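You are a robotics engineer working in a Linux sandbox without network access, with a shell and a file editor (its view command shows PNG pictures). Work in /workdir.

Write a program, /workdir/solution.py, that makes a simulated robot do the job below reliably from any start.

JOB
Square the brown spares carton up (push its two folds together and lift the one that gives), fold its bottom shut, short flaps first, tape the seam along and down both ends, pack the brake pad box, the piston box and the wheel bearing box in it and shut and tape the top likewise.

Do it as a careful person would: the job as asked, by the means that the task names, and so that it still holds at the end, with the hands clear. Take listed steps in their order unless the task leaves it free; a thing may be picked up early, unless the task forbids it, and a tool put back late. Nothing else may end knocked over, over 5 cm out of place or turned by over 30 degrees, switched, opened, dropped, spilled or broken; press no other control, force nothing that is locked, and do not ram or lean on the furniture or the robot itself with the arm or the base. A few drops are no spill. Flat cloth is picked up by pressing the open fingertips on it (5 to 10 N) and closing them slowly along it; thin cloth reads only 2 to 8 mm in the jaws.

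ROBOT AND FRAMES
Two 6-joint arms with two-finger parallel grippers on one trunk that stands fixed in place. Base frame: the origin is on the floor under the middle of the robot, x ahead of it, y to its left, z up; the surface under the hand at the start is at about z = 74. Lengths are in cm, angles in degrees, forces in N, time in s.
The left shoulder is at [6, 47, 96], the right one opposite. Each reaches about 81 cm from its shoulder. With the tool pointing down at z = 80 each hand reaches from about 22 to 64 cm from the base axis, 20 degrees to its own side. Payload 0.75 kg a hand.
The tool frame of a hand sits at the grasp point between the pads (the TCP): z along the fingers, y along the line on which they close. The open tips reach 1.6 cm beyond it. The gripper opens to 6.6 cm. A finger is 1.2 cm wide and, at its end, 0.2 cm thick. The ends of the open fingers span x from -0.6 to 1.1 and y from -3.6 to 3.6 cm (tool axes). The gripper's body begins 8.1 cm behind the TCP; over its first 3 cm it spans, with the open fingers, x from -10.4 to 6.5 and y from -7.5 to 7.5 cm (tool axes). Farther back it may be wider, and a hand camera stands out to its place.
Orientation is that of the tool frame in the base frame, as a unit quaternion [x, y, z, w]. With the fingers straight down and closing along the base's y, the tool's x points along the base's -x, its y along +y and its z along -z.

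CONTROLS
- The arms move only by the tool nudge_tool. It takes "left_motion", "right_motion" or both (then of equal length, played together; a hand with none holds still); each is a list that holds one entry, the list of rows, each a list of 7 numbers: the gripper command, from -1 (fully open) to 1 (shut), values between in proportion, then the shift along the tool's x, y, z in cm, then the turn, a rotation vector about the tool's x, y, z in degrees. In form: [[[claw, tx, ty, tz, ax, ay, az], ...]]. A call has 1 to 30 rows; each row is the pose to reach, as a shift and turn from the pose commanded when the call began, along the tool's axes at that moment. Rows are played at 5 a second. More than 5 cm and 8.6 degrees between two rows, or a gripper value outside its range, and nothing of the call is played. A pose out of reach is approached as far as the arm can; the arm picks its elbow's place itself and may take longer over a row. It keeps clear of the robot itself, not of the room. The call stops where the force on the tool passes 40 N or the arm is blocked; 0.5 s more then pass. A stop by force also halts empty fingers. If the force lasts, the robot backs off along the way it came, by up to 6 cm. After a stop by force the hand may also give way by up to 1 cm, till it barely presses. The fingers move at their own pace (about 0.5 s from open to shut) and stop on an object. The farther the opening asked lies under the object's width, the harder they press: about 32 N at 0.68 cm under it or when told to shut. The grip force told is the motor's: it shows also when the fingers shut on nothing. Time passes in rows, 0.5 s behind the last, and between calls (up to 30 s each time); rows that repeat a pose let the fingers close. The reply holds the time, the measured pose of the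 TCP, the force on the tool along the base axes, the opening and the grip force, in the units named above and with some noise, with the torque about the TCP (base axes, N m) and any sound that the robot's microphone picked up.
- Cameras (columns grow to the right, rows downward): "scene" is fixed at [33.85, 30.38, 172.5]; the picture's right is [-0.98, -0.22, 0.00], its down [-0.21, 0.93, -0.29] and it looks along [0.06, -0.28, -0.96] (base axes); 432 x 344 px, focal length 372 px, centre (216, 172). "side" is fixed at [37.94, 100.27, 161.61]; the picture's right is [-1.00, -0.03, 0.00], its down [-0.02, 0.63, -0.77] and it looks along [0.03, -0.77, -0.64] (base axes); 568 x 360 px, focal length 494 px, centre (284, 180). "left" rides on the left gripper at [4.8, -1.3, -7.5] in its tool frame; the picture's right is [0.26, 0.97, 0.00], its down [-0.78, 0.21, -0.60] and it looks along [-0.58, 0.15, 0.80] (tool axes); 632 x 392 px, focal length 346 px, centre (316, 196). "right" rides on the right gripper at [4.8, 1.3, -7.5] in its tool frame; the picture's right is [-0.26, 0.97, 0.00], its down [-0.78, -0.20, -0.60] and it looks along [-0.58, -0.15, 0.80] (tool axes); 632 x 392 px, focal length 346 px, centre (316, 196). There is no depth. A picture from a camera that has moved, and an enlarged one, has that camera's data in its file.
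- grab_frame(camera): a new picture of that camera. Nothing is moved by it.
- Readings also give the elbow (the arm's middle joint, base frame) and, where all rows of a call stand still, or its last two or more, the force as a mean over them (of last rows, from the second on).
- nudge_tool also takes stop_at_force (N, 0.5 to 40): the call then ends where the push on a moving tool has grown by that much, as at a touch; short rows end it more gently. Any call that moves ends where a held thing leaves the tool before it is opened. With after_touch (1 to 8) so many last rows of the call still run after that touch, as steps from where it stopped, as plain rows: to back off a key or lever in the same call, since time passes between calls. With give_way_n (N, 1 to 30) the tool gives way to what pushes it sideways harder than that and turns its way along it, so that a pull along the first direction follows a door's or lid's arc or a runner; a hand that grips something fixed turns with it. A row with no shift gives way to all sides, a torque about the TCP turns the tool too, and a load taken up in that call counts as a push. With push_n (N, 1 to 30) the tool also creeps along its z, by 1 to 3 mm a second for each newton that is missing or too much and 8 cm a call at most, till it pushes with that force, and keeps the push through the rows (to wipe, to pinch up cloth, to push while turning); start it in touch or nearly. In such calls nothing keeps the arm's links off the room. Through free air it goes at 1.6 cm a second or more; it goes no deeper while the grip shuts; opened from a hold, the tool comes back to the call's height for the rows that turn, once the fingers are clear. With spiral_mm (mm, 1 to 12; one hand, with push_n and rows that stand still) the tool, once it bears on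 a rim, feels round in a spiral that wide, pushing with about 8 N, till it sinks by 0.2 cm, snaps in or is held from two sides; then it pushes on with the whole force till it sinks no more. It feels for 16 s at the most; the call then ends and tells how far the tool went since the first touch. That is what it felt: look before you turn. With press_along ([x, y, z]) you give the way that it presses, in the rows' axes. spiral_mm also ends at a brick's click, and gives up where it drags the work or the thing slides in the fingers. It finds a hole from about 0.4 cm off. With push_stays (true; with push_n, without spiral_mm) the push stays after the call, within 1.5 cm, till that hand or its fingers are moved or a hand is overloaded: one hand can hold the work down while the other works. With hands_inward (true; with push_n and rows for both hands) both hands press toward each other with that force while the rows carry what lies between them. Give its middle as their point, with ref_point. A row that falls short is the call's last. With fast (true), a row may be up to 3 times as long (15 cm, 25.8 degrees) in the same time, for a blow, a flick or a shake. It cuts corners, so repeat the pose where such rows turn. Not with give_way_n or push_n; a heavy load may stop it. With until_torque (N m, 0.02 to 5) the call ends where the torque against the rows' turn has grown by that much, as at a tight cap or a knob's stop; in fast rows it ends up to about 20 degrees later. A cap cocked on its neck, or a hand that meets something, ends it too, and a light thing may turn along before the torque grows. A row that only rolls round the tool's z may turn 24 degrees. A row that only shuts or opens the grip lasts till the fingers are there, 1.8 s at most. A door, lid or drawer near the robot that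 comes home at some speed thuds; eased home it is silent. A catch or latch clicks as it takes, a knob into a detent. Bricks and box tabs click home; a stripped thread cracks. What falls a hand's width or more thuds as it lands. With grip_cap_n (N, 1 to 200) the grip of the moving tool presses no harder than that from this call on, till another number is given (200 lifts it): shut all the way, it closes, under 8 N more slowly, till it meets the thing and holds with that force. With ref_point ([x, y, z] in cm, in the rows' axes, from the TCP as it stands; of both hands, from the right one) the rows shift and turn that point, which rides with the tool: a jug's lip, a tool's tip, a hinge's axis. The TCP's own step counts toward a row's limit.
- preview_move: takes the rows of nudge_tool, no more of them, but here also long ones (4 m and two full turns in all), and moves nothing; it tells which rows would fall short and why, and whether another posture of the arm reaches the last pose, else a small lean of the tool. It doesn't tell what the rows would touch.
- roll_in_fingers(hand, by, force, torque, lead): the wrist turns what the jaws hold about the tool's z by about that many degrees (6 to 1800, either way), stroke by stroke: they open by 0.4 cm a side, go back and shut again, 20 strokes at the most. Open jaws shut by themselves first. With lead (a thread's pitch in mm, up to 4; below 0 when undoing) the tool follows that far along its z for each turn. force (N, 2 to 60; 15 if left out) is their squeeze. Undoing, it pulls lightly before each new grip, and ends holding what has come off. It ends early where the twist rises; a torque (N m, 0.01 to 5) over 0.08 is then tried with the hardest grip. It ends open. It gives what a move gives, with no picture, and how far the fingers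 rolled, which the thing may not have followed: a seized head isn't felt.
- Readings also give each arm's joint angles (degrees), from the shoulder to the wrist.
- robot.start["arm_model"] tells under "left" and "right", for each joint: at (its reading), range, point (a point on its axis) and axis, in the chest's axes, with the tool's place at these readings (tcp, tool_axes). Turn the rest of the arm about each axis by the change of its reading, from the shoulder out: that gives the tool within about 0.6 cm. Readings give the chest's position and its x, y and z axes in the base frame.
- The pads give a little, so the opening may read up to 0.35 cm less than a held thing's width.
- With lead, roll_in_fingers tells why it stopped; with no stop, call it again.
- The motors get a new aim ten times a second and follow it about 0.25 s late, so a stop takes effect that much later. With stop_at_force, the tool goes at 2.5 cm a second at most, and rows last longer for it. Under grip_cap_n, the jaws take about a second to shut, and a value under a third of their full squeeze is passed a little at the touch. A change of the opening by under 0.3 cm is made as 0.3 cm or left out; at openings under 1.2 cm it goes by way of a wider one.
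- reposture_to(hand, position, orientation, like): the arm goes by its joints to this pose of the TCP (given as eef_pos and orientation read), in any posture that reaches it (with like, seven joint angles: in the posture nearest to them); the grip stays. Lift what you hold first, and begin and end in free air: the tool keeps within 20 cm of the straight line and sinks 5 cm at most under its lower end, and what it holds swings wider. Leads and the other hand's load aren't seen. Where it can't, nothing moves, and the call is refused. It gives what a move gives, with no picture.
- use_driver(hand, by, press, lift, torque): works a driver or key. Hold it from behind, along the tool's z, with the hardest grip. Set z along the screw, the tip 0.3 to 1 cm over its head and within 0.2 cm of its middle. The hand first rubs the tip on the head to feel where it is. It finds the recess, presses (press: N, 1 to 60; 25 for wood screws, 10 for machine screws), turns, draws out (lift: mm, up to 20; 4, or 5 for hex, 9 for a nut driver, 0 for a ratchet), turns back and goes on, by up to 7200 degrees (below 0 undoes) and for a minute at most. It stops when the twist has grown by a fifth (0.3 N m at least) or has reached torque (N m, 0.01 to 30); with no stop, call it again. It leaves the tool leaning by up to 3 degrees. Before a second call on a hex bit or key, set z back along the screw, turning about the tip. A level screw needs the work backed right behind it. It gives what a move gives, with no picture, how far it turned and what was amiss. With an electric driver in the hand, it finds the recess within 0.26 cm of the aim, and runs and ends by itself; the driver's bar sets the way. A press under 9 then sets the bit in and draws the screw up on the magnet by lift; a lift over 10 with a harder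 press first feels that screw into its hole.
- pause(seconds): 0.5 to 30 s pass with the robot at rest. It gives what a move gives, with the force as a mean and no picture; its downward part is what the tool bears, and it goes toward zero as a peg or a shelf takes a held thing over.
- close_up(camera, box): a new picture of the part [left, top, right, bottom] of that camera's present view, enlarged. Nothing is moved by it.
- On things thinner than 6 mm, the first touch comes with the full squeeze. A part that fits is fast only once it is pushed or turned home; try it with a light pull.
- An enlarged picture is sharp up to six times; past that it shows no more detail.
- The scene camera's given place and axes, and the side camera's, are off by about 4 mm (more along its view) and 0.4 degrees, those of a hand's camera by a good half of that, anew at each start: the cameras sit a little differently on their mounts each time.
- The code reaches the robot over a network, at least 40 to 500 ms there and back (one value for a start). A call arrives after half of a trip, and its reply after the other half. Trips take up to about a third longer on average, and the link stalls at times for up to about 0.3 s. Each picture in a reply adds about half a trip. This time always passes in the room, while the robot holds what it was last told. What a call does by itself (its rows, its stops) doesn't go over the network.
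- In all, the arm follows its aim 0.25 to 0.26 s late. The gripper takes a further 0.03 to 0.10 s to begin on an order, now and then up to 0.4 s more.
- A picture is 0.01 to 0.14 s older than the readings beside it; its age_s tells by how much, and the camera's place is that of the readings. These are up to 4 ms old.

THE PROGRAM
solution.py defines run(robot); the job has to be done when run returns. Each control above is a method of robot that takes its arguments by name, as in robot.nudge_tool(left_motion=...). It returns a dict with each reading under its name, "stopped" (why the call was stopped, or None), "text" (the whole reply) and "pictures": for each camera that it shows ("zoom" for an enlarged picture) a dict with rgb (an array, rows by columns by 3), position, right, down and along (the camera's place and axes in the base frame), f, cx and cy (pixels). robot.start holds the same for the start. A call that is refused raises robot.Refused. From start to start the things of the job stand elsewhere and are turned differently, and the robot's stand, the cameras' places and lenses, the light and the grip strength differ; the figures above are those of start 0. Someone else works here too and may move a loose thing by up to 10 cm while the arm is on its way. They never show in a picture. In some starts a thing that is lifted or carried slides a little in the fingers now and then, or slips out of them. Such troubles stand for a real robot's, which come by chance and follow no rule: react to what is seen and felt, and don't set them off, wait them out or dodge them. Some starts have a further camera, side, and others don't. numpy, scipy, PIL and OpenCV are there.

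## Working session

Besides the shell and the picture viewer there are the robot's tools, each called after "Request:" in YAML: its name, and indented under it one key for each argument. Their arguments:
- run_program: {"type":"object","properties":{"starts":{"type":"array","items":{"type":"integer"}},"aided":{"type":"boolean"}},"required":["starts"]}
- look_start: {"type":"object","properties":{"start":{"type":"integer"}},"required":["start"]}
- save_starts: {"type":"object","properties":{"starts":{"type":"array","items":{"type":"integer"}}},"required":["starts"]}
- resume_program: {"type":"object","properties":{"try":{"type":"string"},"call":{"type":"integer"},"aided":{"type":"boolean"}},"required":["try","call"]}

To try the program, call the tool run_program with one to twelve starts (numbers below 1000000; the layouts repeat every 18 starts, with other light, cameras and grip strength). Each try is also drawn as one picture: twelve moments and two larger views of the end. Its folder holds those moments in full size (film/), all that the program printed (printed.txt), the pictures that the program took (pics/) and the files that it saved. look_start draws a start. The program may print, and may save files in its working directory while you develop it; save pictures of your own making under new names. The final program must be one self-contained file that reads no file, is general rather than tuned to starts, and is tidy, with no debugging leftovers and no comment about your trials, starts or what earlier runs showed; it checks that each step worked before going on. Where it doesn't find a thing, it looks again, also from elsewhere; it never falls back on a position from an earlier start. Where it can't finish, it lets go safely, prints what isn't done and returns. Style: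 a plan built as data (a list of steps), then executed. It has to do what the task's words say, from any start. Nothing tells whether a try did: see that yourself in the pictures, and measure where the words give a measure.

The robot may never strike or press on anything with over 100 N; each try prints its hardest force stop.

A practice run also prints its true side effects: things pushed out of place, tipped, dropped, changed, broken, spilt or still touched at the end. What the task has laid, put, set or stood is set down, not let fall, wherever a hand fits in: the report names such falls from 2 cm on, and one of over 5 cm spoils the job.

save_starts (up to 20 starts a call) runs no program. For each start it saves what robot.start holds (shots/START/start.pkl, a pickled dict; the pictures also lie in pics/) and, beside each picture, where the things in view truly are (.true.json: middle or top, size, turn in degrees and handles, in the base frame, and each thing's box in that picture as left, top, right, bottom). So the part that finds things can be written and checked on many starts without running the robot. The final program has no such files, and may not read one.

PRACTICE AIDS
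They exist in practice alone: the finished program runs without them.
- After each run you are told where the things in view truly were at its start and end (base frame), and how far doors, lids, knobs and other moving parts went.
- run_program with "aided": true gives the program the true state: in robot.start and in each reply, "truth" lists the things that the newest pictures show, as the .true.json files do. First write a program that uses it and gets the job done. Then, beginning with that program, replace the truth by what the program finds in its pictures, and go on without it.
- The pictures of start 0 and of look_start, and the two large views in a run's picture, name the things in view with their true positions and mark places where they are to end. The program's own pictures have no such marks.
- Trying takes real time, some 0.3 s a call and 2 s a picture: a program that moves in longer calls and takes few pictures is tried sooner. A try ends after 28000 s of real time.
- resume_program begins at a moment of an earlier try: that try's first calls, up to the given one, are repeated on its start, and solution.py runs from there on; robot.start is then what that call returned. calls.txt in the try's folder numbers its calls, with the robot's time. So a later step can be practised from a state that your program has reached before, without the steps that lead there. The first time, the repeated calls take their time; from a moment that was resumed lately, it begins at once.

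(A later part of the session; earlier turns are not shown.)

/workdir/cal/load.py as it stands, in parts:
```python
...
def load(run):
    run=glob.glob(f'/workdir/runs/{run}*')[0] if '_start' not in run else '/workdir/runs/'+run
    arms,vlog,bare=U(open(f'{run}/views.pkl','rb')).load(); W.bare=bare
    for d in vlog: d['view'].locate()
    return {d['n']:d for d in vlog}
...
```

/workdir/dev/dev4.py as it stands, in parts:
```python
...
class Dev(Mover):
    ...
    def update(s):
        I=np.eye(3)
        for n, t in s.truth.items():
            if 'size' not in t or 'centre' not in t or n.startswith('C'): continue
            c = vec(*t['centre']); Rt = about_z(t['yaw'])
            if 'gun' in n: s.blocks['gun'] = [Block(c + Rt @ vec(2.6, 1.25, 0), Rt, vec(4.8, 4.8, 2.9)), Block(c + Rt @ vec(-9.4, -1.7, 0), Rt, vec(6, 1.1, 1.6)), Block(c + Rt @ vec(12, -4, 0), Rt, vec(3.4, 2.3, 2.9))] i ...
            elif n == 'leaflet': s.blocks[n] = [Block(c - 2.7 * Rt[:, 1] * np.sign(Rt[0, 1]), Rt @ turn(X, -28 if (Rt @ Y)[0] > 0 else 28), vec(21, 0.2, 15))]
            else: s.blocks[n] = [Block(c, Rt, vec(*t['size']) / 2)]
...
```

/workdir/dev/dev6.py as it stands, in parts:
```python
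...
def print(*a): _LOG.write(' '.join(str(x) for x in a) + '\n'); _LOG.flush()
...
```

```bash
cd /workdir; head -7 runs/100_start1/log.txt | cut -c1-170; python3 - <<'E'
import sys,types,pickle,glob
for f in sorted(glob.glob('/workdir/src/[a-y]_*.py')): exec(open(f).read())
m=types.ModuleType('<run_path>'); m.__dict__.update(globals()); sys.modules['<run_path>']=m
np.set_printoptions(precision=2,suppress=True)
for r in ('091_start1','098_start1','100_start1'):
    arms,vlog,bare=pickle.load(open(f'/workdir/runs/{r}/views.pkl','rb'))
    for d in vlog:
        if d['n'] in (46,47):
            p,R=d['view'].tool; T=d['truth']; print(r,d['n'],d['t'],p,R[:,2],T['C']['centre'],T['C']['yaw'],T['C left wall']['now'])
E
```

```text
resumed 413.4 413.3
== 4 [413.4] fold its bottom shut
  [441] v47 confirm carton 674/134147 err(0.33 0.47 -0.60)
  [444.1] F3 C(42.5 -1.2 86.6) y-71 W(57) b(6 6 -2 -1) t(0 1 0 1) |l e(-0.2 -0.3 -0.1) F(-4 5 0) |r e(-0.0 0.1 0.2) F(-3 -6 1)
  [446.9] F4 C(41.9 -3.1 86.6) y-68 W(34) b(2 12 -7 -9) t(0 1 -1 0) |l e(-0.3 0.1 -0.8) F(0 2 4) |r e(0.7 0.3 1.7) F(2 -1 18)
  [448.2] F5 C(41.9 -2.9 86.7) y-68 W(37) b(2 11 -10 -8) t(0 1 1 0) |l e(-0.4 0.1 -1.2) F(1 0 3) |r e(0.3 0.6 1.9) F(2 2 20)
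CRASH Traceback (most recent call last):
091_start1 46 441.6 [35.01 16.55 98.32] [ 0.01 -0.82 -0.57] [33.0, 0.5, 86.6] -89.0 86.4
091_start1 47 441.6 [ 35.19 -15.6   98.16] [-0.01  0.82 -0.57] [33.0, 0.5, 86.6] -89.0 86.4
098_start1 46 440.0 [35.02 16.48 98.1 ] [ 0.   -0.82 -0.57] [33.0, 0.5, 86.6] -89.0 86.4
098_start1 47 440.0 [ 35.16 -15.55  98.13] [-0.    0.82 -0.58] [33.0, 0.5, 86.6] -89.0 86.4
100_start1 46 441.0 [35.07 16.59 98.21] [ 0.   -0.82 -0.58] [33.0, 0.5, 86.6] -89.0 86.4
100_start1 47 441.0 [ 35.18 -15.4   98.39] [-0.01  0.82 -0.57] [33.0, 0.5, 86.6] -89.0 86.4
```

```bash
cd /workdir && ls && wc -l src/*.py
```

```text
__pycache__
cal
dev
old
pics
runs
shots
solution.py
src
start0
tmp
  124 src/a_geom.py
  260 src/b_arm.py
  142 src/c_room.py
  120 src/d_cal.py
   75 src/e_fit.py
   99 src/f_look.py
   98 src/g_things.py
  162 src/h_find.py
   82 src/i_poses.py
  474 src/j_job.py
   28 src/y_plan.py
   11 src/z_run.py
 1675 total
```

```bash
cd /workdir && cat src/j_job.py
```

```text
# --------------------------------------------------------------------------- the job
FLAT_PLACE, TAPE_PLACE, PACK_PLACE = (spot_at(x, y, direction, LEVEL) for x, y, direction in
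                                      ((40.5, -9.5, -90), (41, -16, -99), (40.5, 0.5, -90)))
WORK_PLACE = [Block(vec(41, -12, LEVEL), np.eye(3), vec(14, 23.5, 9)), Block(vec(41, 19, LEVEL), np.eye(3), vec(5.5, 8, 9))]
# Where the hand goes in the carton with each box: its place, direction and lean, and how it takes the box.
Slot = namedtuple('Slot', 'along across direction lean first_lean ahead depth on')
SLOTS = {BRAKE: Slot(-5, 3.1, 126, 32, 26, 2.2, -0.15, None), PISTON: Slot(5.5, 2.7, 47, 27, 27, 0.8, 0, None),
         BEARING: Slot(-5, 3.1, 126, 32, 32, 1.7, 0.3, BRAKE)}
FLOOR, LOWEST = 0.75, 5.4                   # heights of the carton's inner floor, and of the TCP as deep as the hand fits in


def gap_between(points, blocks):
    """The least level distance of the points from the blocks."""
    return min((np.linalg.norm(np.maximum(np.abs((points - middle) @ axes) - half, 0), axis=1).min()
                for middle, axes, half in blocks), default=np.inf)


def footprint(spot, size):
    return spot.holds([np.mgrid[-0.5:0.5:5j, -0.5:0.5:3j, 0:1:2j].reshape(3, -1).T * size])[0]


class Job(Watcher):
    """The steps of the job. Each looks first, does what is still to do, and checks the result."""

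    def __init__(self, robot):
        super().__init__(robot)
        self.fold_push = 15                 # N; more after a try in which the fold did not give

    def both(self, stages, **options):
        self.move({hand: [stage[hand] for stage in stages] for hand in HANDS}, **options)

    def ready_both(self, stages):
        self.get_ready({hand: [stage[hand] for stage in stages] for hand in HANDS}, CARTON)
        self.confirm(self.carton, *HANDS)

    @property
    def body(self):
        """The middle of the standing carton's walls."""
        return self.carton.spot.raised(MIDDLES[self.carton.form.stance])

    # ------------------------------------------------------------------ moving the carton
    def bring(self, goal):
        for _ in range(4):
            self.see(self.carton)
            if self.carton.spot.near(goal, 2.5, 6):
                return
            if self.carton.form.stance == LYING:
                self.drag(goal)
            elif self.carton.form.stance == BOTTOM_UP:
                self.carry(goal, self.carton.form, (MIDDLES[BOTTOM_UP],) * 2, lift=1.5)
            else:
                self.carry(goal, self.carton.form, (6.5, 6.5), lean=65)
        raise Trouble('the carton could not be brought to its place')

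    def drag(self, goal):
        """Slides the flat carton over the table under the right fingertips."""
        start = self.carton.spot
        come = [on_flat(start, 13 + 7 * sin(self.carton.form.state)), on_flat(start, 1), on_flat(start), on_flat(start, push=8)]
        slide = [on_flat(start.toward(goal, share), push=8) for share in (0.25, 0.5, 0.75, 1)]
        leave = [on_flat(goal), on_flat(goal, 5 + 15 * sin(self.carton.form.state))]
        self.get_ready({'right': come + slide + leave}, CARTON)
        self.confirm(self.carton, 'right')
        self.move({'right': come[1:]}, speed=1.2, hold=2)
        self.move({'right': slide}, speed=1, spin=3, hold=2)
        self.move({'right': leave}, speed=1.2)
        self.put(self.carton, goal)

    def carry(self, goal, form, heights, rolls=(0, 0), lift=0, lean=86):
        """Takes the carton between both hands to the goal, rolling it about its length on the way."""
        start = self.carton.spot

        def at(share, up, gap=0, push=6):
            height, roll = (a + share * (b - a) for a, b in (heights, rolls))
            return between_hands(start.toward(goal, share), height + up, roll, gap, push, lean)

        take = [at(0, 0, 3.5, 0), at(0, 0, 1, 0), at(0, 0, 0, 0), at(0, 0)]
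        bring = [at(share, lift) for share in np.linspace(0, 1, 7)]
        leave = [at(1, 0.1), at(1, 0.1, 0, 0), at(1, 0.1, 3.5, 0)]
        self.ready_both(take + bring + leave)
        self.both(take[1:], speed=0.7, hold=3)
        self.both(bring, speed=1.5, spin=5)
        self.put(self.carton, goal, form)
        self.both(leave[:1], speed=0.8, hold=1)
        self.both(leave[1:], speed=0.8)

    def square(self):
        """Opens the flat carton by its two folds, and creases it past square so that it stays open."""
        self.see(self.carton)
        if self.carton.form.state >= SQUARE:
            return
        self.clear_work_place()
        self.bring(FLAT_PLACE)
        hinge = self.lift_fold()
        self.both([past_square(hinge, 0)], spin=3)
        self.mark('pin')
        self.both([past_square(hinge, angle) for angle in (5, 10, 20, 30, 37, 43)], speed=1, hold=3)
        self.mark('past')
        self.both([past_square(hinge, angle, 1) for angle in (35, 25, 15, 5, 0)], speed=1.5)
        self.move({'left': [Way(hinge.at(-25.3, 0, 1.5), at=LEAD)]}, speed=1.5)
        self.move({'right': [Way(hinge.at(up=18), at=LEAD)]}, speed=1)
        self.put(self.carton, Spot(hinge.at(-9.2), hinge.along), Form(LYING, 80))
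        self.locate(self.carton)
        if self.carton.form.state < SQUARE:
            raise Trouble('the carton has not stayed square')

    def lift_fold(self):
        """Pushes the folds together and lifts the right one till the short walls stand. Returns the foot of the right wall."""
        spot, wall = self.carton.spot, self.carton.form.state
        front, wall = Spot(spot.at(-7.5 * cos(wall)), spot.along), max(FLAT, wall - 6)

        def pushing(angle, share=1):
            return at_folds(front, angle, share * np.interp(angle, [8, 16, 30, 40, 88], [self.fold_push, 11, 8, 6, 1]))

        come = [at_folds(front, wall, 0, gap, lift) for gap, lift in ((2, 4), (1.3, 0.5), (0.6, 0.1), (0.4, 0))]
        middle = max(30, wall + 15)
        begin, rise = ([pushing(angle) for angle in np.linspace(*ends, 7)[1:]] for ends in ((wall + 6, middle), (middle, 88)))
        self.ready_both(come + begin + rise)
        self.both(come[1:2], speed=1.2)
        self.both(come[2:], speed=0.4)
        self.both([pushing(wall, share) for share in np.linspace(0.1, 1, 10)], hold=1)
        self.mark('push')
        self.both([pushing(wall + 3), pushing(wall + 6)], speed=0.2)
        self.mark('give')
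        self.both(begin, speed=0.6)
        self.mark('mid')
        left, right = (self.arms[hand].point(LEAD) for hand in HANDS)
        if not -2.5 < np.linalg.norm(right - left) - np.linalg.norm(begin[-1]['right'].p - begin[-1]['left'].p) < 1:
            self.fold_push += 3
            self.both([pushing(wall + 6, 0.4), pushing(wall, 0.1), *come[1::-1]], speed=0.6)
            raise Trouble('the fold has not given')
        self.both(rise, speed=0.8)
        self.mark('risen')
        return Spot(vec(*self.arms['left'].point(LEAD)[:2], LEVEL) + 21.3 * front.along, front.along)

    def stand_up(self):
        self.see(self.carton)
        if self.carton.form.stance == LYING:
            self.carry(PACK_PLACE, Form(BOTTOM_UP, 'open'), (7.7, MIDDLES[BOTTOM_UP]), (0, 90), lift=5.5)
            self.locate(self.carton)

    def turn_over(self):
        self.see(self.carton)
        if self.carton.form.stance == BOTTOM_UP:
            self.carry(PACK_PLACE, Form(UPRIGHT, 'open'), (8.9, 8.9), (-90, 90), lift=4.5)
            self.locate(self.carton)

    # ------------------------------------------------------------------ folding
    def fold(self):
        """Folds the short flaps in, and the long ones over them."""
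        self.see(self.carton)
        if self.carton.form.state in ('folded', 'pressed'):
            return
        self.bring(PACK_PLACE)
        for flap, state in ((-1, 'front in'), (1, 'folded')):
            self.crease(flap, self.carton.form.state == 'front in')
            self.put(self.carton, self.carton.spot, self.carton.form._replace(state=state))
            self.locate(self.carton)
            if self.carton.form.state not in (state, 'folded', 'pressed'):
                raise Trouble('the flaps have not stayed folded')

    def crease(self, flap, shorts_down):
        """Folds the short flaps in and, holding them there, creases one long flap down over them."""
        at = partial(astride, self.body, flap)
        if shorts_down:
            come = [at(90, -4, 3.5), at(90, 2.5, 1.5)]
        else:
            come = [at(0, 5.5, 4), at(0, 5.5, 1), at(0, 5.5)]
            come += [at(angle, reach, 0, 15 / reach) for angle, reach in
                     ((8, 5.5), (20, 5.5), (35, 5.5), (50, 5.2), (65, 4.5), (80, 3.7), (92, 3))]
        down = partial(at, 100, 2.5, 0, 6)
        crease = [down(roll) for roll in range(0, 81, 10)] + [down(80, gap) for gap in (6.2, 5.7, 5.2, 4.8, 4.4)]
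        leave = [down(80, 5.5), down(80), down(40), down(), at(90, 2.5, 1.5), at(90, -4, 3.5)]
        self.ready_both(come + crease + leave)
        self.both(come[1:], speed=0.8)
        self.both(crease, speed=0.8, spin=5, hold=3)
        self.both(leave, speed=1.2)

    def shut_flaps(self):
        """Presses both long flaps flat; the left hand stays to hold them."""
        body = self.body

        def back(angle, lift=0, push=0):
            p, force = on_long_flap(body, 1, 5.5, 5, angle, lift, push)
            return Way(p, leaning(-body.along, 45), SHUT, force, PAD)

        def front(angle, lift=0, push=0):
            p, force = on_long_flap(body, -1, 0.3, 6, angle, lift, push)
            return holding(body)._replace(p=p, force=force)

        come = [{'left': front(25, 4), 'right': back(25, 4)}, {'left': front(30, 0.5), 'right': back(28, 1)}]
        first = [back(angle, 0, push) for angle, push in ((30, 0.5), (40, 1.5), (52, 2.5), (65, 3.5), (78, 4), (90, 6))]
        second = [front(angle, 0, push) for angle, push in ((38, 1), (50, 2), (63, 3), (75, 3.5), (85, 3.5))]
        second += [holding(body, lift=0.5, push=3), holding(body, push=8), holding(body)]
        leave = [back(90), back(90, 3), back(90, 8)]
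        self.ready_both(come + [{'left': second[0], 'right': way} for way in first + leave]
                        + [{'left': way, 'right': leave[-1]} for way in second])
        self.both(come[1:], speed=1.2)
        self.move({'right': first}, speed=0.8)
        self.move({'left': second}, speed=0.7, hold=1)
        self.move({'right': leave}, speed=1.5)
        self.put(self.carton, self.carton.spot, self.carton.form._replace(state='shut'))

    # ------------------------------------------------------------------ taping
    def tape(self):
        """Lays one strip up one end, along the seam and down the other end."""
        if self.carton.form.state == 'shut' and self.tape_shows():
            return
        self.see(self.gun)
        self.bring(TAPE_PLACE)
        self.shut_flaps()
        self.locate(self.carton)
        self.take_gun()
        self.start_strip()
        self.end_strip()
        self.return_gun()
        self.move({'left': [holding(self.body, -2, 0.5, 0, 0), holding(self.body, -2, 0, 9, 0)]}, speed=1.5)
        if not self.tape_shows():
            raise Trouble('the tape does not hold the seam and both ends')

    def roller(self, *place, **options):
        return with_roller(self.arms['right'].hold, self.body, *place, **options)

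    def take_gun(self):
        """Lifts the gun by its handle, so that it swings down in the fingers and hangs from them."""
        arm, at = self.arms['right'], partial(on_gun, self.gun.spot, GRIP)
        come = [at(0, 4, 7)._replace(claw=OPEN), at(0, 4, 0.2)]
        rise = [at(tilt, 4 + tilt / 2, 0.2) for tilt in (10, 20, 30, 40, 50, 58)] + [at(58, 34, 6)]
        self.get_ready({'right': come + rise}, GUN)
        self.confirm(self.gun, 'right')
        self.grasp('right', self.gun, self.gun.spot, come[1], 2.1, 200)
        arm.load = GUN_MASS / 2, np.zeros(3)
        self.move({'right': rise}, speed=1.8)
        arm.hold = arm.hold.moved(0, 0, 95 - arm.hold.pivot).moved(-0.2, 1, 0)
        self.see_gun()
        if arm.hold.pivot < PIVOT - 3:
            self.move({'right': [at(58, 34 + PIVOT - arm.hold.pivot, 6)]}, spin=2, hold=2)
            arm.hold = arm.hold.moved(0, 0, PIVOT - arm.hold.pivot)
            self.see_gun()

    def see_gun(self):
        arm = self.arms['right']
        self.see_hold('right')
        arm.load = GUN_MASS, arm.hold.points(GUN_MIDDLE)

    def return_gun(self):
        """Stands the gun on its nose and lays it down; it creeps back as it sinks, to where it lay."""
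        arm = self.arms['right']
        at = partial(on_gun, self.gun.spot._replace(middle=self.gun.spot.at(1.5)), -arm.hold.origin @ arm.hold.axes)
        lean = arm.hold.pivot - 64
        self.move({'right': [at(64, lean, 7), at(64, lean, 1)]}, speed=2, spin=4)
        arm.load = GUN_MASS / 2, np.zeros(3)
        self.move({'right': [at(tilt, 4 + (lean - 4) * tilt / 64, 0.2) for tilt in (55, 45, 35, 25, 15, 6, 0)]}, speed=1.5)
        self.release('right', self.gun.spot, at(0, 4, 8))

    def start_strip(self):
        """Sticks the tape to the left end and rolls it up and along the seam."""
        roller, hold = self.roller, partial(holding, self.body)
        self.move({'right': [roller(26, 0, 20, across=7), roller(15, 3, 35, across=9), roller(0, 3, 45, across=11),
                             roller(-14, 3, 45, across=9), roller(-15.5, 2, 38)]})
        self.see_gun()
        self.move({'right': [roller(-14.2, -1, 28), roller(-13.2, -5.2, 15)]}, speed=1.5)
        self.settle('right')
        self.mark('wall')
        self.move({'right': [roller(-11.85, -5.2, 15, (push, 0)) for push in (0, 4, 7.5)]}, speed=0.4, hold=4)
        self.mark('stick')
        self.move({'right': [roller(-11.85, -4, 17, (6.5, 1.5)), roller(-11.85, -1.6, 22, (5.5, 1.5))]}, speed=0.4)
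        self.mark('up')
        self.move({'right': [roller(-11.85, -0.3, 24, (3.5, 1.5)), roller(-11.6, 0.8, 24, (2.5, 0.5)), roller(-10.6, 1, 24, (2, -1)),
                             roller(-9, 1, 24, (1.5, -2.5))]}, speed=0.3)
        self.mark('edge')
        self.move({'left': [Way(None), hold(0, 0.5, 0.8, 0), hold(0, -6.2, 0.8, 0), hold(0, -6.2, 0, 11)]}, speed=1)
        self.move({'right': [roller(along, 1, slant, (3.5, -7)) for along, slant in ((-8, 24), (0, 27), (8, 34))]}, speed=0.6)
        self.mark('top')

    def end_strip(self):
        """Rolls the tape over the right edge and down that end, and cuts it there."""
        roller, hold = self.roller, partial(holding, self.body)
        self.move({'left': [hold(0, -6.2, 0, 0), hold(0, -6.2, 1, 0), hold(-2, 0.5, 1, 0), hold(-2, 0.5)]}, speed=1)
        self.move({'right': [roller(9.5, 1, 40, (3.5, -7)), roller(11, 1, 44, (2.5, -3)), roller(13.2, 1, 48, (1, 0)),
                             roller(13.2, -0.8, 54)]}, speed=0.4, spin=2)
        self.mark('off')
        self.settle('right')
        self.move({'right': [roller(11.85, -1.3, 54), roller(11.85, -1.3, 54, (-5, -1))]}, speed=0.4, hold=2)
        self.mark('over')
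        self.heard, depth, arm = '', 4, self.arms['right']
        for slant in (54, 50, 44, 38, 30):
            self.move({'right': [roller(11.85, -depth, slant, (-5, -1.5))]}, speed=0.4, spin=2)
            self.mark(f'down{slant}')
            if 'snap' in self.heard:
                break
            depth += np.clip(arm.point(arm.at)[2] - self.body.at(up=5.25 - 5.5)[2], 0, 1.5)
        self.move({'right': [roller(11.85, -depth, slant), roller(14.5, -depth + 0.5, slant), roller(19, 1, 25)]}, speed=1)

    def tape_shows(self):
        """Looks at both ends of the carton. Tells whether its flaps are shut under a strip that runs down each end."""
        body, views = self.body, []
        for hand, side in SIDES.items():
            views += self.views_from(hand, (self.viewpoint(hand, body.at(-side * far, -aside, up), body.at(-side * 7, 0, 4), spin)
                                            for far, aside, up in ((32, 6, 22), (28, 8, 26), (24, 8, 28)) for spin in (0, 40, -40)))
        forms = [self.carton.form._replace(state=state) for state in ('shut', 'pressed', 'folded')]
        if len(views) < 2 or not self.match(self.carton, views, forms):
            raise Trouble('the carton could not be made out from its ends')
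        body, contrasts = self.body, []
        for view, side in zip(views, SIDES.values()):
            points = vec(*[[body.at(-side * along, across, up) for across in (-1.7, -0.9, 0.9, 1.7, -3.4, 3.4)]
                           for along, up in [*np.linspace((0, 5.3), (10, 5.3), 11), *np.linspace((10.9, 4.3), (10.9, 0.6), 5)]])
            strength = cv2.remap(cv2.blur(view.tints[1], (3, 3)), np.float32(view.pixels(points)), None, cv2.INTER_LINEAR)
            contrasts += list(strength[:, :4].max(1) / (strength[:, 4:].mean(1) + 0.01))
        self.last_shares = contrasts
        return self.carton.form.state == 'shut' and min(contrasts) > 1.25

    # ------------------------------------------------------------------ boxes
    def grasp(self, hand, thing, spot, way, width, squeeze):
        arm = self.arms[hand]
        self.move({hand: [way]}, speed=1.5)
        self.move({hand: [Way(None, claw=SHUT)]}, hold=5, grip_cap_n=squeeze)
        if abs(self.width(hand) - width) > 0.6:
            raise Trouble(f'the fingers have not closed on the {thing.name}')
        p, R = arm.pose
        middle = R.T @ (spot.middle - p)
        arm.hold = Hold(thing, middle * (1, 0, 1), leaning(X, heading((-R[2, 2], -R[2, 0]))).T)
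        del self.blocks[thing.name]

    def release(self, hand, spot, away, claw=OPEN):
        arm = self.arms[hand]
        thing, arm.hold, arm.load = arm.hold.thing, None, None
        self.move({hand: [Way(None, claw=claw)]}, hold=4)
        self.put(thing, spot)
        self.move({hand: [away._replace(claw=claw)]}, speed=1.5)

    def pick(self, hand, box, spot, ways):
        self.get_ready({hand: ways}, box.name)
        self.confirm(box, hand)
        self.grasp(hand, box, spot, ways[1], box.form[1], 15)
        self.move({hand: ways[2:]}, speed=1.5)

    def set_down(self, hand, spot):
        """Sets the held box on the table, level."""
        arm = self.arms[hand]

        def at(lift):
            R = spot.axes @ arm.hold.axes.T
            return Way(spot.at(up=lift) - R @ arm.hold.origin, R)

        self.get_ready({hand: [at(5), at(0)]}, 'table')
        with suppress(Trouble):
            self.see_hold(hand)
        down = at(-0.05)
        self.move({hand: [at(1.5), down]}, speed=1, hold=1)
        self.release(hand, spot, Way(down.p - 6 * down.R[:, 2] + Z))

    def can(self, hand, ways, *skip):
        with suppress(NoRoom):
            return self.posture_for(hand, ways, skip, 3) is not None
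        return False

    def into_carton(self, box, spot, height=LOWEST):
        slot = SLOTS[box.name]
        R = leaning(about_z(slot.direction) @ spot.along, slot.lean)
        return [Way(spot.at(slot.along, slot.across, up), R) for up in (19 + box.form[2], height)]

    def packing_grasps(self, box, spot, carton):
        """Hands and ways that take a box standing at the spot as its place in the carton needs."""
        slot, grasps, blocks = SLOTS[box.name], [], self.blocks
        self.blocks = {**blocks, CARTON: blocks_round(carton, self.carton.forms[UPRIGHT, 'open'])}
        for hand in HANDS:
            for way in (1, -1):
                end = Spot(spot.middle, way * spot.along)
                ways = on_box(end, slot.first_lean, min(slot.ahead, box.form[0] / 4), box.form[2] - slot.depth)
                if self.can(hand, ways, box.name) and self.can(hand, self.into_carton(box, carton), CARTON, *BOXES):
                    grasps.append((hand, end, ways))
        self.blocks = blocks
        return grasps

    def in_the_way(self, spot, size, more=0):
        track = [block for share in (0, 0.33, 0.67, 1)
                 for block in blocks_round(self.carton.spot.toward(FLAT_PLACE, share), [np.vstack(self.carton.shape)])]
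        return gap_between(footprint(spot, size), WORK_PLACE + track) < 0.5 + more

    def clear_work_place(self):
        """Sets aside the boxes that stand where the carton and the hands have to go."""
        boxes = sorted((self.things[name] for name in BOXES), key=lambda box: -box.spot.middle[1])
        for box in boxes:
            if self.in_the_way(box.spot, box.form):
                self.see(box)
                if not self.set_aside(box) and not (self.set_aside(box, anywhere=True) and self.set_aside(box)):
                    raise Trouble(f'there is no way to set the {box.name} aside')

    def set_aside(self, box, anywhere=False):
        """Moves a box to the nearest free spot from which it can be packed: outside the work place, or anywhere.
        Tells whether there was one."""
        height = max(2.3, box.form[2] - 1.2)
        ends = [Spot(box.spot.middle, way * box.spot.along) for way in (1, -1)]
        grasps = [(hand, end, lean, ways) for tilt in (0, -9, 9, -17, 17) for lean in (20, 35, 5, 48) for hand in HANDS for end in ends
                  if self.can(hand, ways := on_box(end, lean, 0, height, tilt), box.name)]
        for spot in self.free_spots(box) if grasps else []:
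            if (anywhere or not self.in_the_way(spot, box.form, 1)) and self.packing_grasps(box, spot, PACK_PLACE):
                for hand, end, lean, ways in grasps:
                    if self.can(hand, on_box(spot, lean, 0, height), box.name):
                        self.pick(hand, box, end, ways)
                        self.set_down(hand, spot)
                        self.locate(box)
                        return True
        return False

    def free_spots(self, box):
        """Spots of the table with room for a box, the nearest and roomiest first."""
        others = [block for name, blocks in self.blocks.items() if name not in ('table', 'platform', box.name) for block in blocks]
        places = sorted(((x, y) for x in range(24, 65, 2) for y in range(-40, 60, 2)),
                        key=lambda place: np.linalg.norm(place - box.spot.middle[:2]))
        for room in (3, 1.5):
            for x, y in places:
                for direction in (-30, 0, -60, 30, -90, 60):
                    spot = spot_at(x, y, direction, LEVEL)
                    points = footprint(spot, box.form)
                    if gap_between(points, others) > room and self.table_round(points) > room:
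                        yield spot

    def pack(self, name):
        box, slot = self.things[name], SLOTS[name]
        self.bring(PACK_PLACE)
        if not box.fresh and self.lies_in_carton(box):
            return
        self.see(box)
        if not self.packing_grasps(box, box.spot, self.carton.spot):
            self.set_aside(box, anywhere=True)
        grasps = self.packing_grasps(box, box.spot, self.carton.spot)
        if not grasps:
            raise Trouble(f'the {name} cannot be taken as the carton needs')
        hand, end, ways = grasps[0]
        arm = self.arms[hand]
        self.pick(hand, box, end, ways)
        self.get_ready({hand: self.into_carton(box, self.carton.spot)}, CARTON, 'table')
        slide, _, swing = self.see_hold(hand)
        if abs(slide) > 1 or abs(swing) > 12:
            raise Trouble(f'the {name} has slid in the fingers')
        below = -(arm.hold.points(box.shape[0]) @ arm.pose_of(arm.aim)[1].T)[:, 2].min()
        floor = FLOOR + (self.things[slot.on].form[2] if slot.on else 0)
        above, down = self.into_carton(box, self.carton.spot, max(LOWEST, floor + below))
        self.move({hand: [down]}, speed=1.2, hold=2)
        self.release(hand, self.carton.spot, above, max(OPEN, claw_for(self.width(hand) + 1)))
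        del self.blocks[name]
        if not self.lies_in_carton(box):
            raise Trouble(f'the {name} does not show in the carton')

    def lies_in_carton(self, box):
        views = self.locate(self.carton)
        inside = self.carton.spot.holds([CORNERS * (10, 7, 4) + 5 * Z])
        return max((likeness(view, box.colours)[cover(view, inside) > 0] > 0.5).sum() for view in views) > 400

    # ------------------------------------------------------------------ ending
    def withdraw(self):
        for hand in HANDS:
            self.stand_back(hand)

    def recover(self):
        """Puts down what the hands hold, and takes them away from the work."""
        for thing in self.things.values():
            thing.fresh = False
        for hand in reversed(HANDS):
            arm = self.arms[hand]
            if arm.hold and self.width(hand) < 1:
                self.put(arm.hold.thing, arm.hold.thing.spot)
                arm.hold = arm.load = None
            if arm.hold:
                self.move({hand: [Way(arm.pose_of(arm.aim)[0] + 5 * Z)]}, speed=1)
                self.return_gun() if arm.hold.thing is self.gun else self.set_down(hand, arm.hold.thing.spot)
        self.move({hand: [Way(None)] for hand in HANDS}, hold=1)
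        for hand, arm in self.arms.items():
            p, R = arm.pose_of(arm.aim)
            if self.gauge(hand)(arm.aim) < 2:
                with suppress(NoRoom):
                    self.move({hand: [Way(p - 4 * R[:, 2] + Z)]}, speed=1)
```

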